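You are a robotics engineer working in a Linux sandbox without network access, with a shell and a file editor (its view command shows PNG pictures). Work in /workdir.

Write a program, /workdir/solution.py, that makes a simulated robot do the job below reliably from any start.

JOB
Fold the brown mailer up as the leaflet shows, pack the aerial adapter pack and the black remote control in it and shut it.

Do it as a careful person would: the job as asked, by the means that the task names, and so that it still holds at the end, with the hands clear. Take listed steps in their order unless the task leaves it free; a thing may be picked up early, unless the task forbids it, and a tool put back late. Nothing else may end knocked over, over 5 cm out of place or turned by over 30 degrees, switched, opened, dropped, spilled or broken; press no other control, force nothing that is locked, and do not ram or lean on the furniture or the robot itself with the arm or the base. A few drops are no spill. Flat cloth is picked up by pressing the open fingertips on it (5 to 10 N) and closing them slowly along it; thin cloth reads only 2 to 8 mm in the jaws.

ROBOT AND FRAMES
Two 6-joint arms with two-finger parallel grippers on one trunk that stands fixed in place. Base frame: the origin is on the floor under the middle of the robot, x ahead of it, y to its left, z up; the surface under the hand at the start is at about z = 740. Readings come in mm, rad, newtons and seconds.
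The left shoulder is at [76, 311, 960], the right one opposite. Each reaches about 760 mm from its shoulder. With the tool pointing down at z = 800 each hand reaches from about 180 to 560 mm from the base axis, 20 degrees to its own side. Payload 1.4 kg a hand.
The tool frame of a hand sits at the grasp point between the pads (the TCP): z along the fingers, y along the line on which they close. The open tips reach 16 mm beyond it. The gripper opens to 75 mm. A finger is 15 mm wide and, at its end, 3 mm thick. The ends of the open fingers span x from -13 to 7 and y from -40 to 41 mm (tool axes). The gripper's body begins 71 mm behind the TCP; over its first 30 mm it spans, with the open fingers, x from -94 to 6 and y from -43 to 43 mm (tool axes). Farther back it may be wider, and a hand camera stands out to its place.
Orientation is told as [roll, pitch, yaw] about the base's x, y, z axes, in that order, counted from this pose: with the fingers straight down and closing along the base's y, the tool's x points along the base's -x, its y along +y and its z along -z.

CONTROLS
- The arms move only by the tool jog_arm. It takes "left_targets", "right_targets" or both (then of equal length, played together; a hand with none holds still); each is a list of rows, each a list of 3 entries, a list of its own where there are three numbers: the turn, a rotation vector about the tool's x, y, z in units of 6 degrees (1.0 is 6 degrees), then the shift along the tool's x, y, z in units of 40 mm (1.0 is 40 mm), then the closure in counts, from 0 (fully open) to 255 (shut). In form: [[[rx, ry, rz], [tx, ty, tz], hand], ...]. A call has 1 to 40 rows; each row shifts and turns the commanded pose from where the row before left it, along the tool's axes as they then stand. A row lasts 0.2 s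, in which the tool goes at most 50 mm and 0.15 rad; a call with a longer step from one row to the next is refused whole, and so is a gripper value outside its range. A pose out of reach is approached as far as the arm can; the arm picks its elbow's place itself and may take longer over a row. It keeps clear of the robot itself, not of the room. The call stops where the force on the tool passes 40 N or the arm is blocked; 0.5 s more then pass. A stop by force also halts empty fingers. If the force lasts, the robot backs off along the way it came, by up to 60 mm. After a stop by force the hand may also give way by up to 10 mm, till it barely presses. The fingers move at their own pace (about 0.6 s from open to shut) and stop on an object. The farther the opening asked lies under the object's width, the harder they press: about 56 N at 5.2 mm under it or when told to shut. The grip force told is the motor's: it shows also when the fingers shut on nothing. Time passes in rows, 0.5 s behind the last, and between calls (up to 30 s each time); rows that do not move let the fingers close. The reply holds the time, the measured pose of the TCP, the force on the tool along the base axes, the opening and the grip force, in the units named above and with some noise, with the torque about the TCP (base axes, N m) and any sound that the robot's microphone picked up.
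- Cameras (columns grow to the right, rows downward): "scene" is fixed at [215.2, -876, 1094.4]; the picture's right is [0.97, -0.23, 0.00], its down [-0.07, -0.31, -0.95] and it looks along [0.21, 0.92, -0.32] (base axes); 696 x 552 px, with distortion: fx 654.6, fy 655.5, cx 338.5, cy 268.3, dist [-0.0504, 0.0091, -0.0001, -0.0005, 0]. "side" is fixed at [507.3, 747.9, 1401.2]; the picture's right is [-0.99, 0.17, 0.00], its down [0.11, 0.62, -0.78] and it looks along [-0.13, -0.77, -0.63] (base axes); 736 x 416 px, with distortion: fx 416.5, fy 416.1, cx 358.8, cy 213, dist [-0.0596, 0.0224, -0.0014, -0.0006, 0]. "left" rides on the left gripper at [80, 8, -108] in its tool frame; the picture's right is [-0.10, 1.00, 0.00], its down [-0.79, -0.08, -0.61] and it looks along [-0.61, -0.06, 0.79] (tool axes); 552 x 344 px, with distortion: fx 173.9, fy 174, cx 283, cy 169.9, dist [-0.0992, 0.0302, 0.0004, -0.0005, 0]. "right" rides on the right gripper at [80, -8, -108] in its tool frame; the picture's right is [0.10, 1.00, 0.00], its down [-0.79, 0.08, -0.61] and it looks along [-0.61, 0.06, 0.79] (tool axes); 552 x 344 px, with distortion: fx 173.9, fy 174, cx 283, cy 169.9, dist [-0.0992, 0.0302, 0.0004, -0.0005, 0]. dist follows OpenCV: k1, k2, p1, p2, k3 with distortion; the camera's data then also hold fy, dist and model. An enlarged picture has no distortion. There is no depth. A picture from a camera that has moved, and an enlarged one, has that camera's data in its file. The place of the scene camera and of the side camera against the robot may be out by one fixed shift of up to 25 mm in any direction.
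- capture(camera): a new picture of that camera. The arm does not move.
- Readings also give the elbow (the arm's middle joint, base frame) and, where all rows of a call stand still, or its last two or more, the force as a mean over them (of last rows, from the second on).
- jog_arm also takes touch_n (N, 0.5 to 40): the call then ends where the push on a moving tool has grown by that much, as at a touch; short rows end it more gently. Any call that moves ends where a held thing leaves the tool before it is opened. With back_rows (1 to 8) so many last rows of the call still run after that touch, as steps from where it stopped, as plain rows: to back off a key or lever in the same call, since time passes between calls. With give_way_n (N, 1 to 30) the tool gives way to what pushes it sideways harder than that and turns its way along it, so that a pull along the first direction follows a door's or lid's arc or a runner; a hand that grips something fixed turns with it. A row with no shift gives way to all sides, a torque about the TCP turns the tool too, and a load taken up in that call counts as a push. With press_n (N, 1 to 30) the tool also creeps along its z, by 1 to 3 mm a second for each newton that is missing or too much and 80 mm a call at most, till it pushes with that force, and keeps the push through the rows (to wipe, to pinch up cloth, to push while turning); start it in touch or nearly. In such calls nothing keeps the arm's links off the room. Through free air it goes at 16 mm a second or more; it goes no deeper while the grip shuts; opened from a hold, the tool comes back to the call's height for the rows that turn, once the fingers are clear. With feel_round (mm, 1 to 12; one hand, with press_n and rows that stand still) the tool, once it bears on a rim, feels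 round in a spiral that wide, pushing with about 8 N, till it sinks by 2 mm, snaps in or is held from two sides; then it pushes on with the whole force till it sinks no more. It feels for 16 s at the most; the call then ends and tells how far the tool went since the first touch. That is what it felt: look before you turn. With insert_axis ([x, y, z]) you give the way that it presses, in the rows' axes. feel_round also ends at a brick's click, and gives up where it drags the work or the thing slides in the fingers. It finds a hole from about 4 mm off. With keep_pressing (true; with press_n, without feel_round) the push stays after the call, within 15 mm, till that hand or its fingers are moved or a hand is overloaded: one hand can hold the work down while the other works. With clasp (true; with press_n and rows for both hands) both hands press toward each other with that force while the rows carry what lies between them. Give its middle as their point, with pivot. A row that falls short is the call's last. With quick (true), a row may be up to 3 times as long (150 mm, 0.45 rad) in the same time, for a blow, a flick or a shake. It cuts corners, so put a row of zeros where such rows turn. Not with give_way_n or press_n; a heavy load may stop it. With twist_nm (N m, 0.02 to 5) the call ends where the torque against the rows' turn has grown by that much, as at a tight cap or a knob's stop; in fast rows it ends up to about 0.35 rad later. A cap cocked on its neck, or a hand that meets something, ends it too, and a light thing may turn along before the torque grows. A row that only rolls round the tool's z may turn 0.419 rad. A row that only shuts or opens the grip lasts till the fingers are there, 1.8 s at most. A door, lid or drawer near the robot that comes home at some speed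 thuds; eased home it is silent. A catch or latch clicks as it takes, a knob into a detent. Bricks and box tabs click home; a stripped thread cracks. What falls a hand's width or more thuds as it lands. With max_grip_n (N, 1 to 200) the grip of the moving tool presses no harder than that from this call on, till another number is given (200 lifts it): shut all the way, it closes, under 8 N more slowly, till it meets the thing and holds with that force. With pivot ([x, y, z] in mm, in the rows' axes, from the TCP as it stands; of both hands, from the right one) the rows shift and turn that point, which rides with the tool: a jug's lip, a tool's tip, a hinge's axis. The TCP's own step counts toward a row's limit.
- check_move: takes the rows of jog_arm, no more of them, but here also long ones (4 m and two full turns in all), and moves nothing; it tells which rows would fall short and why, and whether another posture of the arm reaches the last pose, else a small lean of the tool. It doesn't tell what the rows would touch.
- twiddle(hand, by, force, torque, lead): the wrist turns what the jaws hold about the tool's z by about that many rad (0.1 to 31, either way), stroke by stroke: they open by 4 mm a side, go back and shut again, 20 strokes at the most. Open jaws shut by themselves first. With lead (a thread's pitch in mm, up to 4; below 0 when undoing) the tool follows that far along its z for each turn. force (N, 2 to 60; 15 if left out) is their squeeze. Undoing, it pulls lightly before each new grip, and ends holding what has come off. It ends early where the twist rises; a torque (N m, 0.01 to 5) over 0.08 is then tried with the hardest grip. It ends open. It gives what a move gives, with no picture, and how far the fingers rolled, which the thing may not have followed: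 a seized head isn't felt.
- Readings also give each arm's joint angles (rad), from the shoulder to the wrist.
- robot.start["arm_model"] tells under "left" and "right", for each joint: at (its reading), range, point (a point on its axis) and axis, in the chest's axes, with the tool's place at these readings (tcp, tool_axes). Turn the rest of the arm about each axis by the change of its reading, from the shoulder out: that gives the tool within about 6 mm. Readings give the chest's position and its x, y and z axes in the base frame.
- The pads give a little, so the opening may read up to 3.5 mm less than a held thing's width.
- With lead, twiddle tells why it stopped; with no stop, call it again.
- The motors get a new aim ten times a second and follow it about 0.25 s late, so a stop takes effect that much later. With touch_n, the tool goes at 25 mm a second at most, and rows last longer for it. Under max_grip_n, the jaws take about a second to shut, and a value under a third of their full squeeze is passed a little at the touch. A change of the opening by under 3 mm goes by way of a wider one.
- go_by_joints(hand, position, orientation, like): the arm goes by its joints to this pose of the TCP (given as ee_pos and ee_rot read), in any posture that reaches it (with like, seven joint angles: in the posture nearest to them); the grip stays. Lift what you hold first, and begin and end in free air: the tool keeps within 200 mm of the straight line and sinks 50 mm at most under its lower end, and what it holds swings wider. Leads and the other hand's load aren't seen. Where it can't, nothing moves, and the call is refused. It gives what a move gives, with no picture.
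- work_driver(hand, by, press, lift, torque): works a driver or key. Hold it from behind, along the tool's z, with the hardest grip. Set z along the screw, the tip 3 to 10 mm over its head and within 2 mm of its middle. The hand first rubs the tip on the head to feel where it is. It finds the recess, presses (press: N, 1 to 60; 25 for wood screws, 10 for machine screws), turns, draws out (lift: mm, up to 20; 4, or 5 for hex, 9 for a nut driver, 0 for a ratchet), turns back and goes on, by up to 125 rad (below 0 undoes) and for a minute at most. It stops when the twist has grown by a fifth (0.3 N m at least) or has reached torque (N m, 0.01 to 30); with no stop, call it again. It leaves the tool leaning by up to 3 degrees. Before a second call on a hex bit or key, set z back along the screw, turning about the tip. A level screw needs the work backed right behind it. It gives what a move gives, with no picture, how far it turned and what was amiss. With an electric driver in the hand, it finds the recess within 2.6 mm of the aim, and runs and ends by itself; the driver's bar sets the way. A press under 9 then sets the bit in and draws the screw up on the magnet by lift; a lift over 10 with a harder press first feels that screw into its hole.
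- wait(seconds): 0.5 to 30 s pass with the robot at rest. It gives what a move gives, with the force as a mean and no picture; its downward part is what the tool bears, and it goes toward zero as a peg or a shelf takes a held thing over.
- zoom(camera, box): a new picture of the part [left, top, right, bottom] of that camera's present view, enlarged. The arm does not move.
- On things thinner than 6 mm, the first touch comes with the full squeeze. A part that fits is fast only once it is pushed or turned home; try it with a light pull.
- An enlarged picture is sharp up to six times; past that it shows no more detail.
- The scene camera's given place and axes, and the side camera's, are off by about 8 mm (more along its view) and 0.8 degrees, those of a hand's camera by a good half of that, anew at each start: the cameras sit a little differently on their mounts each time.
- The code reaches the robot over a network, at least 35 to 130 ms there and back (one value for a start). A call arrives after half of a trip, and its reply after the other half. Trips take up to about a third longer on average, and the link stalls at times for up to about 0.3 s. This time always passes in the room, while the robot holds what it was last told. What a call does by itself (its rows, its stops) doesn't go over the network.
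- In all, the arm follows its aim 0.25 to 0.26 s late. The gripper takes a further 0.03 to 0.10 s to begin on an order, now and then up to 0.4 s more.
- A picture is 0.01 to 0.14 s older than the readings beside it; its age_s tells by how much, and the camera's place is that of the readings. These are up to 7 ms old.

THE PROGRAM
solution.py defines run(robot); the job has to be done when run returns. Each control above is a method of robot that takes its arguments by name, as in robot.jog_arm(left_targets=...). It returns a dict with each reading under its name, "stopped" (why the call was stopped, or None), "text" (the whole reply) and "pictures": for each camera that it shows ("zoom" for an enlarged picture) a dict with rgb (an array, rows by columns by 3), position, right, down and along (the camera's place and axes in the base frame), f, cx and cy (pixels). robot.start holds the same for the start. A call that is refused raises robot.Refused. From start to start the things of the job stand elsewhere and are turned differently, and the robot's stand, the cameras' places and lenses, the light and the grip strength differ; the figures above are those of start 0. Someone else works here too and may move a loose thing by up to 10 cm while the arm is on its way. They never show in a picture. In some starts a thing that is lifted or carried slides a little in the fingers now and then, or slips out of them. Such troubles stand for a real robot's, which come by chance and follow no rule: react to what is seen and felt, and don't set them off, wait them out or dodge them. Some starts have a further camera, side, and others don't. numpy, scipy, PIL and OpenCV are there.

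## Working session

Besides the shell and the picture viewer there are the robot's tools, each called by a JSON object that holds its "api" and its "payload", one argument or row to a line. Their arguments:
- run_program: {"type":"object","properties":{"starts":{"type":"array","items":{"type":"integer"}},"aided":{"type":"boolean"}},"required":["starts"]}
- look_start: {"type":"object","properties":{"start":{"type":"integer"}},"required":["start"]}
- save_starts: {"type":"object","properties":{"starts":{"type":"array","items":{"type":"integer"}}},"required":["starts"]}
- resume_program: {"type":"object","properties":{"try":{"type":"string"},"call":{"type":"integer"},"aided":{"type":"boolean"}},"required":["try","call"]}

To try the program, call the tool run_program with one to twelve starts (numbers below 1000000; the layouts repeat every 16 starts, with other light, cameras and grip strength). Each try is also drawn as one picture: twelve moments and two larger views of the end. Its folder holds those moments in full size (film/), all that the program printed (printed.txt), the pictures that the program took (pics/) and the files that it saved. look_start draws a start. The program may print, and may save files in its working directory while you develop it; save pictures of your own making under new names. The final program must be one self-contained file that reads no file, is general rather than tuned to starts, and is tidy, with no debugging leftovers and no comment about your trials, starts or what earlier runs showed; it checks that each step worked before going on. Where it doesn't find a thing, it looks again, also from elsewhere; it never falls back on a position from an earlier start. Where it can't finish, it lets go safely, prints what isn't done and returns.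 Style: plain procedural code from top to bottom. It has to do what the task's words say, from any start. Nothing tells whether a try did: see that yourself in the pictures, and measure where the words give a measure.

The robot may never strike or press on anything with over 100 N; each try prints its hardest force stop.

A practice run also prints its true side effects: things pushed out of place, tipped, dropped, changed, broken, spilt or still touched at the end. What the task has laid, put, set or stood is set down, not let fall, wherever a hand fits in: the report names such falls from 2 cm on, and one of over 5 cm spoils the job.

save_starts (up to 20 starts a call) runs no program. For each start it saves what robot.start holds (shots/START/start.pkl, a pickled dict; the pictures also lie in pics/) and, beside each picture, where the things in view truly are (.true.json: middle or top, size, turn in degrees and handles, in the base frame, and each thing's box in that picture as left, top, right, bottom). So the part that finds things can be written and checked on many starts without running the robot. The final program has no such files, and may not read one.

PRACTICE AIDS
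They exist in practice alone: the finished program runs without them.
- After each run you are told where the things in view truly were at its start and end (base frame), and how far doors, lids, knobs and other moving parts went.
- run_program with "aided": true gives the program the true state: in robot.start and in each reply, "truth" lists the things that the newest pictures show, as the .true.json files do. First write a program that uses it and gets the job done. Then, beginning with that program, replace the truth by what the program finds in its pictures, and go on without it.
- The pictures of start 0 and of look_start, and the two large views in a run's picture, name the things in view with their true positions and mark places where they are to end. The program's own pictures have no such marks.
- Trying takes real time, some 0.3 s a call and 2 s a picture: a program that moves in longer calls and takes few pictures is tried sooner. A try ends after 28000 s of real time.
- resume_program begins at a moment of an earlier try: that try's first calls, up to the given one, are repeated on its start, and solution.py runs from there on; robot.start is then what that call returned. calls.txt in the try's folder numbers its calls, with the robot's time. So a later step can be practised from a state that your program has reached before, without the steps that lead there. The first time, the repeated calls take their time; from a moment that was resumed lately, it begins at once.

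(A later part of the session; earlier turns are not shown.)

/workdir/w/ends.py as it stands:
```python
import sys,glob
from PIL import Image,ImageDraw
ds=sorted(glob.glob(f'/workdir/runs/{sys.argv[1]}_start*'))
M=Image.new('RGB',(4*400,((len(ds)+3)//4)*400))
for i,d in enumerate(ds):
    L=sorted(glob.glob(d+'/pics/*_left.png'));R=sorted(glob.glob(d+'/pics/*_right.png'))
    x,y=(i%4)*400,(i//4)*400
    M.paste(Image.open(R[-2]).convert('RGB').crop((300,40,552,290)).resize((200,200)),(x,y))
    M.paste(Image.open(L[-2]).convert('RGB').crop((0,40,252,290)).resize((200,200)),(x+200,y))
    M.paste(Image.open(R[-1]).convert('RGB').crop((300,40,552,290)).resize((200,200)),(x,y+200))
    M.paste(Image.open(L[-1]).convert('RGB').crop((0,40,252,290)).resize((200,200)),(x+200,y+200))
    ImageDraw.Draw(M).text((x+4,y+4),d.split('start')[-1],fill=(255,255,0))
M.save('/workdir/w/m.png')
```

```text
truly, at the end (base frame, mm): brown mailer middle [443.0, 28.0, 741.0], turned -84.0 degrees; aerial adapter pack middle [443.0, 1.0, 753.0], turned 6.0 degrees; brown mailer inside top [447.0, 29.0, 743.0], turned -84.0 degrees; black remote control middle [444.0, 63.0, 752.0], turned -85.0 degrees; brown mailer left wall top middle [434.0, 118.0, 805.0], turned to 89.5 degrees (shut 90.0, open 0.0); brown mailer left front ear middle [403.0, 115.0, 772.0], turned to 89.5 degrees (shut 90.0, open 0.0); brown mailer left outer wall middle [434.0, 121.0, 773.0], turned to 89.6 degrees (shut 90.0, open 0.0); brown mailer left inner wall middle [435.0, 114.0, 774.0], turned to 89.9 degrees (shut 90.0, open 0.0); brown mailer left lid wing middle [437.0, 105.0, 780.0], turned to 103.3 degrees (shut 90.0, open 0.0); brown mailer left back ear middle [465.0, 121.0, 771.0], turned to 89.5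 degrees (shut 90.0, open 0.0); brown mailer right wall top middle [452.0, -61.0, 804.0], turned to 90.8 degrees (shut 90.0, open 0.0); brown mailer right front ear middle [420.0, -64.0, 772.0], turned to 89.5 degrees (shut 90.0, open 0.0); brown mailer right outer wall middle [452.0, -65.0, 773.0], turned to 89.6 degrees (shut 90.0, open 0.0); brown mailer lid middle [444.0, 28.0, 802.0], turned to 91.3 degrees (shut 90.0, open 0.0); brown mailer right inner wall middle [452.0, -58.0, 773.0], turned to 88.6 degrees (shut 90.0, open 0.0); brown mailer right lid wing middle [452.0, -48.0, 780.0], turned to 103.1 degrees (shut 90.0, open 0.0)
truly, parts that move: brown mailer left back ear turns from 90 (shut) to 0 (open) degrees: 0 at the start, -74.2 to 172 on the way, 89.5 at the end; brown mailer left outer wall turns from 90 (shut) to 0 (open) degrees: -0 at the start, -0 to 90.2 on the way, 89.6 at the end; brown mailer left wall top turns from 90 (shut) to 0 (open) degrees: 0 at the start, 0 to 90.4 on the way, 89.5 at the end; brown mailer left lid wing turns from 90 (shut) to 0 (open) degrees: 0 at the start, 0 to 172 on the way, 103.3 at the end; brown mailer left inner wall turns from 90 (shut) to 0 (open) degrees: 0 at the start, 0 to 103.7 on the way, 89.9 at the end; brown mailer back wall turns from 90 (shut) to 0 (open) degrees: -0 at the start, -0 to 160 on the way, 91.1 at the end; brown mailer lid turns from 90 (shut) to 0 (open) degrees: -0 at the start, -24.9 to 91.4 on the way, 91.3 at the end; brown mailer right front ear turns from 90 (shut) to 0 (open) degrees: -0 at the start, -30.6 to 172 on the way, 89.5 at the end
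The mailer is folded, packed and shut.

start 147: the program ran to its end; ended at 600 s after 272 calls; force stops 0; side effects: none; picture: runs/109_start147/film.png
truly, at the start (base frame, mm): brown mailer middle [461.0, -92.0, 741.0], turned 106.0 degrees; aerial adapter pack middle [422.0, -440.0, 750.0], turned -89.0 degrees; brown mailer inside top [458.0, -93.0, 743.0], turned 106.0 degrees; black remote control middle [381.0, 302.0, 749.0], turned -77.0 degrees; brown mailer left lid wing middle [322.0, -241.0, 741.0], turned to 0.0 degrees (shut 90.0, open 0.0); brown mailer lid middle [294.0, -140.0, 741.0], turned to -0.0 degrees (shut 90.0, open 0.0); brown mailer left back ear middle [410.0, -226.0, 741.0], turned to 0.0 degrees (shut 90.0, open 0.0); brown mailer back wall middle [377.0, -116.0, 741.0], turned to -0.0 degrees (shut 90.0, open 0.0); brown mailer tuck flap middle [214.0, -163.0, 741.0], turned to -0.0 degrees (shut 90.0, open 0.0); brown mailer right back ear middle [346.0, -5.0, 741.0], turned to 0.0 degrees (shut 90.0, open 0.0); brown mailer right lid wing middle [264.0, -39.0, 741.0], turned to 0.0 degrees (shut 90.0, open 0.0); brown mailer right inner wall middle [408.0, 95.0, 741.0], turned to 0.0 degrees (shut 90.0, open 0.0); brown mailer left outer wall middle [496.0, -212.0, 741.0], turned to -0.0 degrees (shut 90.0, open 0.0); brown mailer right wall top middle [417.0, 62.0, 741.0], turned to 0.0 degrees (shut 90.0, open 0.0); brown mailer left wall top middle [505.0, -246.0, 741.0], turned to 0.0 degrees (shut 90.0, open 0.0); brown mailer right outer wall middle [427.0, 28.0, 741.0], turned to -0.0 degrees (shut 90.0, open 0.0)
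truly, at the end (base frame, mm): brown mailer middle [448.0, 54.0, 741.0], turned -82.0 degrees; aerial adapter pack middle [455.0, 25.0, 753.0], turned 10.0 degrees; brown mailer inside top [452.0, 54.0, 743.0], turned -82.0 degrees; black remote control middle [447.0, 86.0, 752.0], turned -82.0 degrees; brown mailer left wall top middle [435.0, 143.0, 805.0], turned to 89.5 degrees (shut 90.0, open 0.0); brown mailer left front ear middle [403.0, 138.0, 772.0], turned to 89.5 degrees (shut 90.0, open 0.0); brown mailer left outer wall middle [434.0, 146.0, 773.0], turned to 89.6 degrees (shut 90.0, open 0.0); brown mailer left inner wall middle [435.0, 139.0, 774.0], turned to 89.9 degrees (shut 90.0, open 0.0); brown mailer left lid wing middle [439.0, 130.0, 780.0], turned to 103.3 degrees (shut 90.0, open 0.0); brown mailer left back ear middle [466.0, 147.0, 772.0], turned to 89.5 degrees (shut 90.0, open 0.0); brown mailer lid middle [450.0, 54.0, 802.0], turned to 92.5 degrees (shut 90.0, open 0.0); brown mailer right wall top middle [461.0, -36.0, 805.0], turned to 88.0 degrees (shut 90.0, open 0.0); brown mailer right front ear middle [430.0, -40.0, 772.0], turned to 89.5 degrees (shut 90.0, open 0.0); brown mailer front wall middle [392.0, 45.0, 773.0], turned to 89.4 degrees (shut 90.0, open 0.0); brown mailer tuck flap middle [395.0, 46.0, 772.0], turned to 86.9 degrees (shut 90.0, open 0.0); brown mailer right outer wall middle [462.0, -39.0, 773.0], turned to 89.6 degrees (shut 90.0, open 0.0)
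truly, parts that move: brown mailer left lid wing turns from 90 (shut) to 0 (open) degrees: 0 at the start, 0 to 172 on the way, 103.3 at the end; brown mailer lid turns from 90 (shut) to 0 (open) degrees: -0 at the start, -25 to 92.5 on the way, 92.5 at the end; brown mailer left back ear turns from 90 (shut) to 0 (open) degrees: 0 at the start, -76.2 to 172 on the way, 89.5 at the end; brown mailer back wall turns from 90 (shut) to 0 (open) degrees: -0 at the start, -0 to 160.6 on the way, 89.9 at the end; brown mailer tuck flap turns from 90 (shut) to 0 (open) degrees: -0 at the start, -0 to 115.2 on the way, 86.9 at the end; brown mailer right back ear turns from 90 (shut) to 0 (open) degrees: 0 at the start, -76.2 to 172 on the way, 89.5 at the end; brown mailer right lid wing turns from 90 (shut) to 0 (open) degrees: 0 at the start, 0 to 172 on the way, 103.1 at the end; brown mailer right inner wall turns from 90 (shut) to 0 (open) degrees: 0 at the start, 0 to 110.4 on the way, 91.4 at the end
The mailer is folded, packed and shut.
```

```bash
cd /workdir && cmp solution.py w/final_v4.py && python3 w/ends.py 109; ls runs/109_start138/pics/*.png | xargs -n1 basename | tr '\n' ' '; sed -n 28,70p runs/109_start138/calls.txt | tr '\n' ';'
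```

```text
000_left.png 000_right.png 000_scene.png 000_side.png 002_left.png 003_right.png 005_left.png 006_right.png 009_left.png 010_right.png 012_left.png 013_right.png 016_left.png 017_right.png 019_left.png 020_right.png 023_left.png 024_right.png 026_left.png 027_right.png 030_right.png 041_left.png 044_left.png 046_left.png 047_right.png 050_left.png 052_left.png 053_right.png 056_left.png 058_left.png 059_right.png 062_left.png 064_left.png 065_right.png 068_left.png 070_left.png 071_right.png 28 34.7 s jog_arm;29 36.9 s jog_arm;30 38.3 s jog_arm;31 39.7 s jog_arm;32 42.0 s jog_arm;33 46.6 s jog_arm;34 46.7 s capture;35 53.3 s jog_arm;36 53.4 s capture;37 56.7 s jog_arm;38 56.8 s capture;39 56.9 s capture;40 61.5 s jog_arm;41 61.6 s capture;42 65.1 s jog_arm;43 65.2 s capture;44 65.3 s capture;45 69.9 s jog_arm;46 70.0 s capture;47 73.3 s jog_arm;48 73.4 s capture;49 73.5 s capture;50 78.0 s jog_arm;51 78.1 s capture;52 81.4 s jog_arm;53 81.5 s capture;54 81.6 s capture;55 86.2 s jog_arm;56 86.3 s capture;57 89.5 s jog_arm;58 89.7 s capture;59 89.8 s capture;60 90.7 s go_by_joints;61 91.5 s go_by_joints;62 92.7 s jog_arm;63 94.1 s jog_arm;64 94.9 s go_by_joints;65 95.9 s jog_arm;66 97.1 s jog_arm;67 98.7 s jog_arm;68 99.5 s go_by_joints;69 100.7 s jog_arm;
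```

View /workdir/runs/109_start138/film.png

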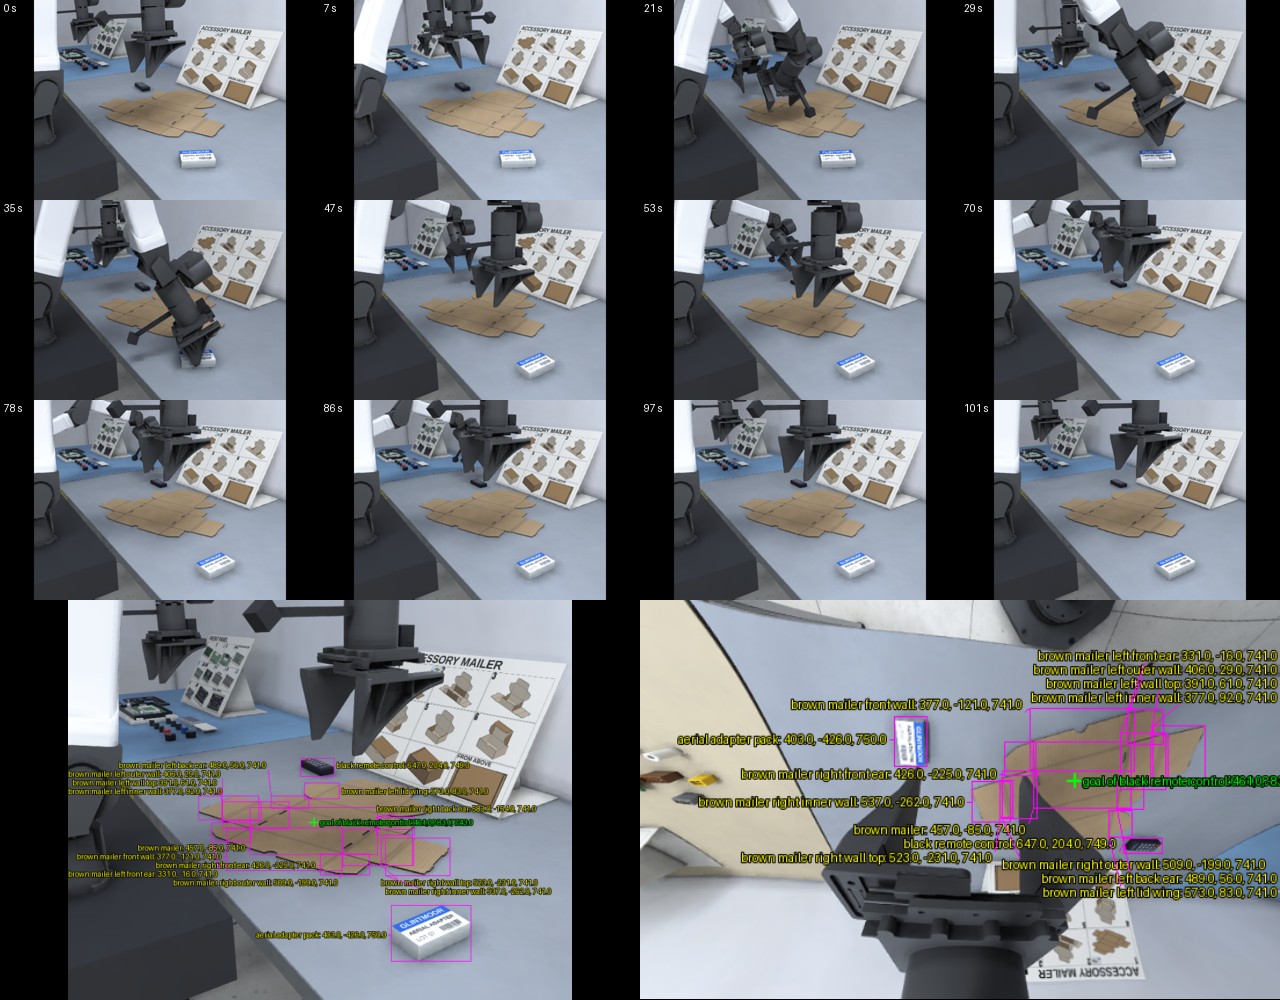

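View /workdir/w/m.png

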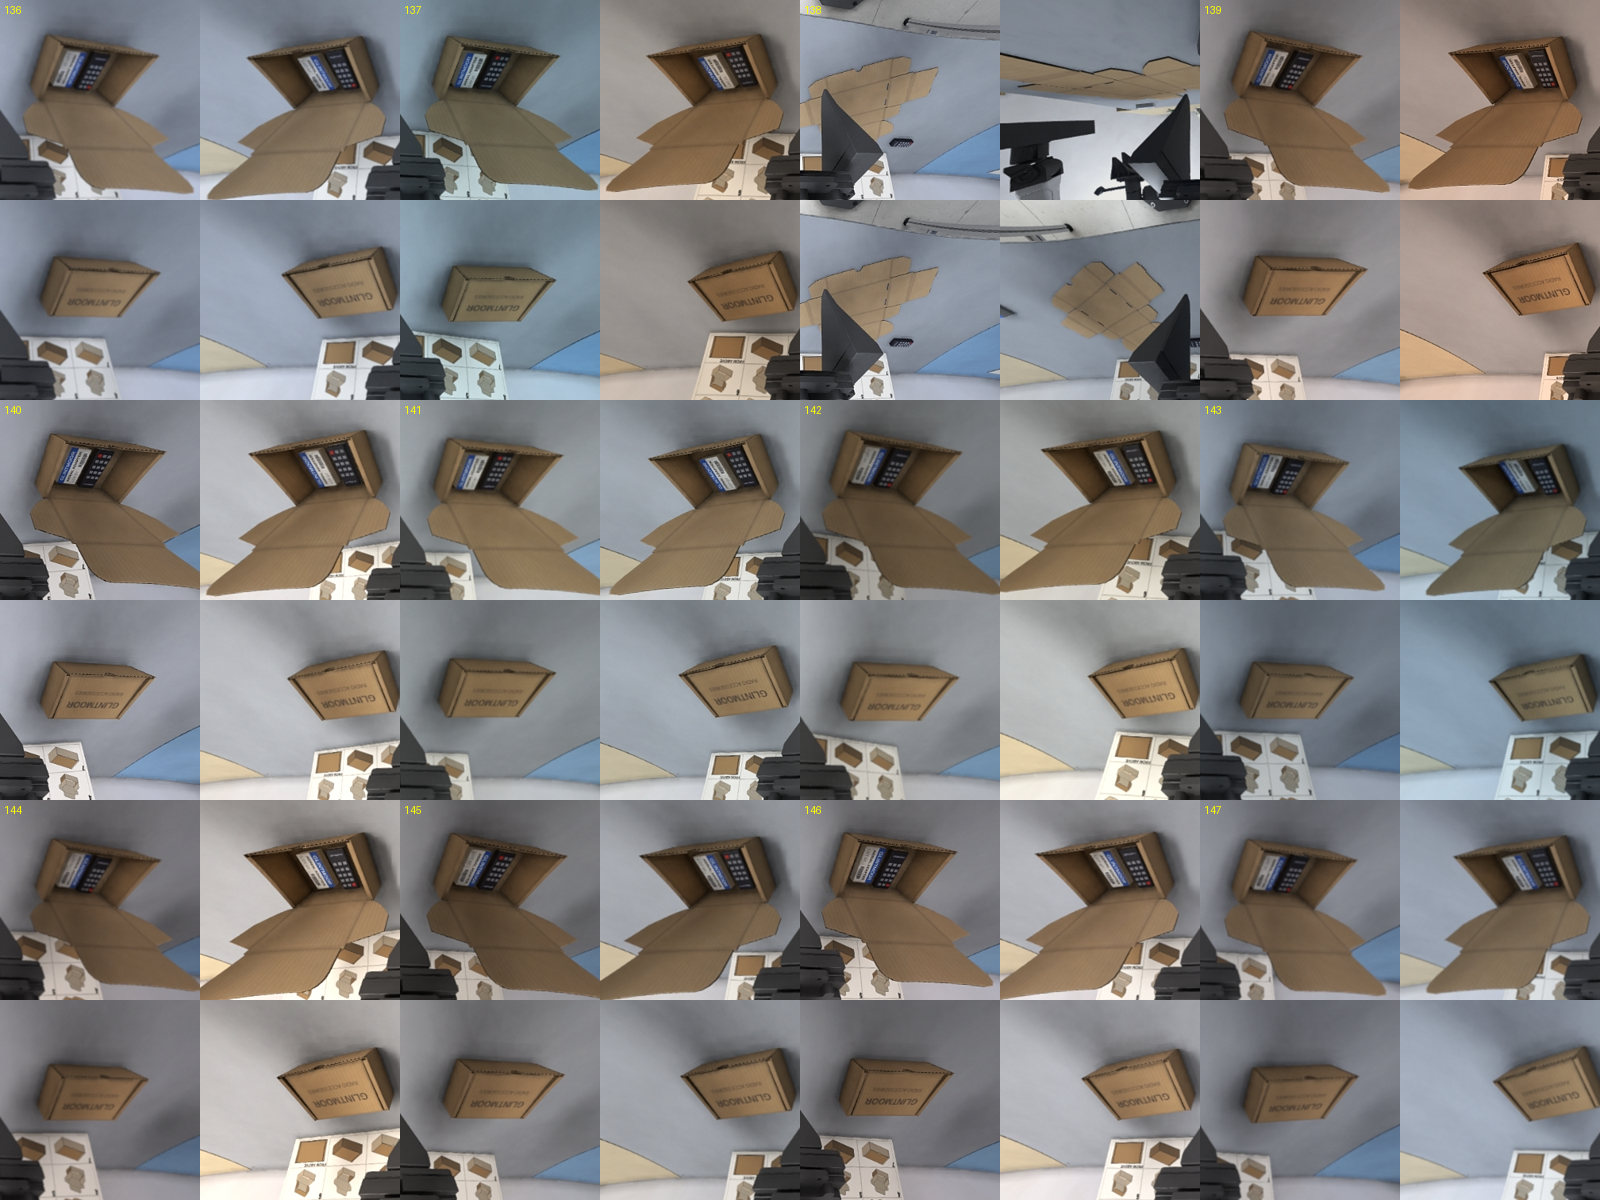

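```bash
cd /workdir && ls runs/109_start138/pics | head -100 && cat runs/109_start138/printed.txt && cat src/f_pack.py
```

```text
000_left.json
000_left.png
000_right.json
000_right.png
000_scene.json
000_scene.png
000_side.json
000_side.png
002_left.json
002_left.png
003_right.json
003_right.png
005_left.json
005_left.png
006_right.json
006_right.png
009_left.json
009_left.png
010_right.json
010_right.png
012_left.json
012_left.png
013_right.json
013_right.png
016_left.json
016_left.png
017_right.json
017_right.png
019_left.json
019_left.png
020_right.json
020_right.png
023_left.json
023_left.png
024_right.json
024_right.png
026_left.json
026_left.png
027_right.json
027_right.png
030_right.json
030_right.png
041_left.json
041_left.png
044_left.json
044_left.png
046_left.json
046_left.png
047_right.json
047_right.png
050_left.json
050_left.png
052_left.json
052_left.png
053_right.json
053_right.png
056_left.json
056_left.png
058_left.json
058_left.png
059_right.json
059_right.png
062_left.json
062_left.png
064_left.json
064_left.png
065_right.json
065_right.png
068_left.json
068_left.png
070_left.json
070_left.png
071_right.json
071_right.png
Stopped, as the black remote control could not be gripped. Not done: find and clear the mailer, fold the back wall, fold the front wall, fold the ears in, roll the side walls, pack the things, shut the lid.

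# ---------------------------------------------------------------- the things to pack

PARKED = (400, 425)
SLOT = {"aerial adapter pack": 28, "black remote control": -33}
PACKING_PITCH = 33


def thing_grip(T, pitch):
    """The tool's pose across a thing that lies at T, with the fin along T's first axis and raised by `pitch`."""
    R = DOWN @ rot((0, -np.radians(pitch), 0))
    return T @ frame(R, vec(-4, 0, 6) - R @ vec(0, 0, 16))


def hand_for(T):
    return HANDS[int(T[1, 3] < 0)]


def grip_for(T):
    """A pose in which the nearer hand can take a thing at T, and its pitch."""
    for skew in (0, 10, -10, 20, -20):
        for pitch in (PACKING_PITCH, 15, 0, -20, 48):
            for yaw in sorted(wrap(yaw_of(T) + skew + vec(0, 180)), key=abs):
                grip = thing_grip(flat_at(*T[:2, 3], yaw), pitch)
                if reaches(hand_for(T), grip) and reaches(hand_for(T), raised(grip, 60)):
                    return grip, pitch
    raise Trouble("a thing to be packed lies out of reach")


def find_thing(name, pics=()):
    pics = list(pics)
    for pose in (None, (300, 330, 970), (420, 300, 960), (380, 330, 960, -70), (380, 260, 960, 50)):
        pics += both_look(*pose) if pose else []
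        if pics and (T := spot_thing(pics, name)) is not None:
            return T
    raise Trouble(f"the {name} was not found")


def rest_pose(hand):
    return own_side(hand, 350, 300, 890)


def take(name):
    """Grips a thing, after a look from close by. Returns the hand, its pose and its pitch."""
    for _ in range(6):
        T = S["things"][name]
        hand, (grip, pitch) = hand_for(T), grip_for(T)
        must(move({hand: [rest_pose(hand), raised(grip, 60)]}, opening={hand: 75}, rest=1))
        pic = look(hand); seen_thing(name, [pic], T)
        seen = spot_thing([pic], name, T)
        S["things"][name] = find_thing(name) if seen is None else seen
        if seen is None or hand_for(seen) != hand or gap(seen, T)[0] > 25:
            continue
        over, (grip, pitch) = grip, grip_for(seen)
        if gap(over, grip)[1] > 0.5:
            continue
        must(move({hand: [raised(grip, 35), grip]}, mm=15))
        width = jaws(hand, 0, 7, max_grip_n=30); note("taken")
        if abs(width - S["size"][name][1] + 1) < 4:
            S["loaded"] = hand
            return hand, grip, pitch
        jaws(hand, 75, 3, max_grip_n=200)
        must(move({hand: [raised(grip, 80)]}, mm=25))
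    raise Trouble(f"the {name} could not be gripped")


def bear(hand, name, path, **options):
    """Moves a hand that holds a thing. Tells whether it still does."""
    why = move({hand: path}, **options)
    if "held thing left" not in (why or ""):
        must(why)
    if not why and S["last"][hand + "_width"] > S["size"][name][1] - 7:
        return True
    S["slipped"].add(name)
    return False


def release(hand, name, spare):
    S["loaded"], S["things"][name] = None, flat_at(*fingertip(hand)[:2], yaw_of(where(hand)))
    jaws(hand, S["size"][name][1] + spare, 3, max_grip_n=200)


def set_aside(name, hand, grip, pitch):
    """Sets the held thing down beside the working space. Tells whether it got there."""
    goal = flat_at(PARKED[0], PARKED[1] * SIDE[hand], 0)
    if any(gap(goal, T)[0] < 90 for other, T in S["things"].items() if other != name):
        goal[1, 3] += 110 * SIDE[hand]
    put = thing_grip(goal, pitch)
    way = [raised(T, 16) for T in (grip, frame(p=(put - grip)[:3, 3] / 3) @ grip, put)]
    kept = bear(hand, name, way, mm=25, rad=0.1) and bear(hand, name, [put], mm=8, rest=1)
    release(hand, name, 25); note("parked")
    S["things"][name] = goal if kept else S["things"][name]
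    must(move({hand: [raised(where(hand), 50), rest_pose(hand)]}, mm=30))
    return kept


def park(name):
    for _ in range(4):
        if set_aside(name, *take(name)):
            return
    raise Trouble(f"the {name} could not be set aside")


def corners(name):
    length, width, _ = S["size"][name]
    return apply(S["things"][name], [(s * length / 2, t * width / 2, 0) for s in (1, -1) for t in (1, -1)])


def in_the_way(name):
    return np.abs(corners(name)[:, 1]).min() < 385 or grip_for(S["things"][name])[1] != PACKING_PITCH


def slot_grip(u, v, w):
    """The tool's pose across a thing that lies from front to back, at this place in the mailer's frame."""
    return thing_grip(S["box"] @ frame(rot_z(90), (u, v, w)), PACKING_PITCH)


def lay_in(name, hand, grip):
    """Lays the held thing on the mailer's floor, a little toward the back so that the tuck flap has room.
    Tells whether it was held till there."""
    put, over, aside = (slot_grip(SLOT[name] + u, v, CARD + w)
                        for u, v, w in ((0, 0, 0), (0, -10, 88), (-150 * SIDE[hand], -16, 92)))
    way = [raised(grip, 16), frame(p=(0, 80 * SIDE[hand], -72)) @ aside, aside, over, raised(put, 78)]
    kept = bear(hand, name, way, mm=30); note("carried"); seen_thing(name, [look(hand)], put, "held")
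    kept = kept and bear(hand, name, [raised(put, 30), put, slot_grip(SLOT[name], 5, CARD)], mm=12); note("set")
    release(hand, name, 8)
    here = put if kept else where(hand)
    must(move({hand: [raised(here, 30), raised(here, 50) @ frame(p=(0, 0, -50)), aside]}, mm=25)); note("released")
    return kept


def draw_away(name, u, v):
    """Slides a thing that has fallen close beside the mailer away under a fingertip, so that the jaws have room."""
    hand, goal = hand_for(S["things"][name]), vec(205 * np.sign(u), -10)
    first, last = (slot_grip(*p, S["size"][name][2] - 6) for p in ((u, v), goal))
    force = S["box"][:3, :3] @ (*(3 * unit(goal - (u, v))), -6)
    must(move({hand: [rest_pose(hand), slot_grip(u, -30, 120), slot_grip(u, min(v, 0), 80)]}, opening={hand: 0}, mm=30))
    must(move({hand: [raised(first, 15), first, pressing(hand, first, (0, 0, -6))]}, mm=12)); note("on thing")
    must(move({hand: [pressing(hand, T, force) for T in (first, last)]}, mm=8, rest=2)); note("nudged")
    must(move({hand: [last, raised(last, 50), rest_pose(hand)]}, mm=25))


def reseat(name, u, v):
    """Takes a thing that has fallen into the mailer up again and sets it down in its slot. Tells whether that worked."""
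    T, (length, width, height) = S["things"][name], S["size"][name]
    hand, ahead, w = hand_for(T), max(0, -v), CARD + max(0, height - 20)
    yaw = yaw_of(S["box"]) + 90 + wrap(2 * (yaw_of(T) - yaw_of(S["box"]) - 90)) / 2
    grip = thing_grip(flat_at(*T[:2, 3], yaw) @ frame(p=(ahead, 0, w)), PACKING_PITCH)
    put = slot_grip(SLOT[name], length / 2 - 41 + ahead, w)
    must(move({hand: [rest_pose(hand), slot_grip(u, -30, 120), raised(grip, 70 - w)]}, opening={hand: width + 13}, mm=30))
    must(move({hand: [grip]}, mm=10, rest=1)); note("around")
    S["loaded"] = hand if abs(jaws(hand, 0, 7, max_grip_n=30) - width + 1) < 4 else None; note("retaken")
    kept = S["loaded"] and bear(hand, name, [raised(grip, 14), raised(put, 14), put], mm=7, rest=2); note("reset")
    release(hand, name, 8)
    must(move({hand: [raised(where(hand), 30), slot_grip(SLOT[name], -25, 100), rest_pose(hand)]}, mm=25))
    return kept


def in_mailer(T):
    return (np.abs(apply(inv(S["box"]), T[:3, 3])[:2]) < (85, 55)).all()


def packed(name):
    """Looks for the thing in the mailer, or else anywhere. Tells whether it lies in its slot, clear of all flaps."""
    pics = relocate()[1]
    T = spot_thing(pics, name, S["box"], CARD); seen_thing(name, pics, S["box"], "packed", T)
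    S["things"][name] = T if T is not None and in_mailer(T) else find_thing(name, pics)
    return (np.abs(apply(inv(S["box"]), corners(name))[:, :2] - (SLOT[name], 8)) < (38, 58)).all()


def pack(name):
    for _ in range(6):
        u, v, _ = apply(inv(S["box"]), S["things"][name][:3, 3])
        laid = False
        if in_mailer(S["things"][name]):
            laid = reseat(name, u, v)
        elif abs(u) < 170 and abs(v) < 70:
            draw_away(name, u, v)
        else:
            hand, grip, pitch = take(name)
            if pitch != PACKING_PITCH:
                set_aside(name, hand, grip, pitch)
                continue
            laid = lay_in(name, hand, grip)
        if packed(name) and laid:
            return
    if not in_mailer(S["things"][name]):
        raise Trouble(f"the {name} could not be packed")
```

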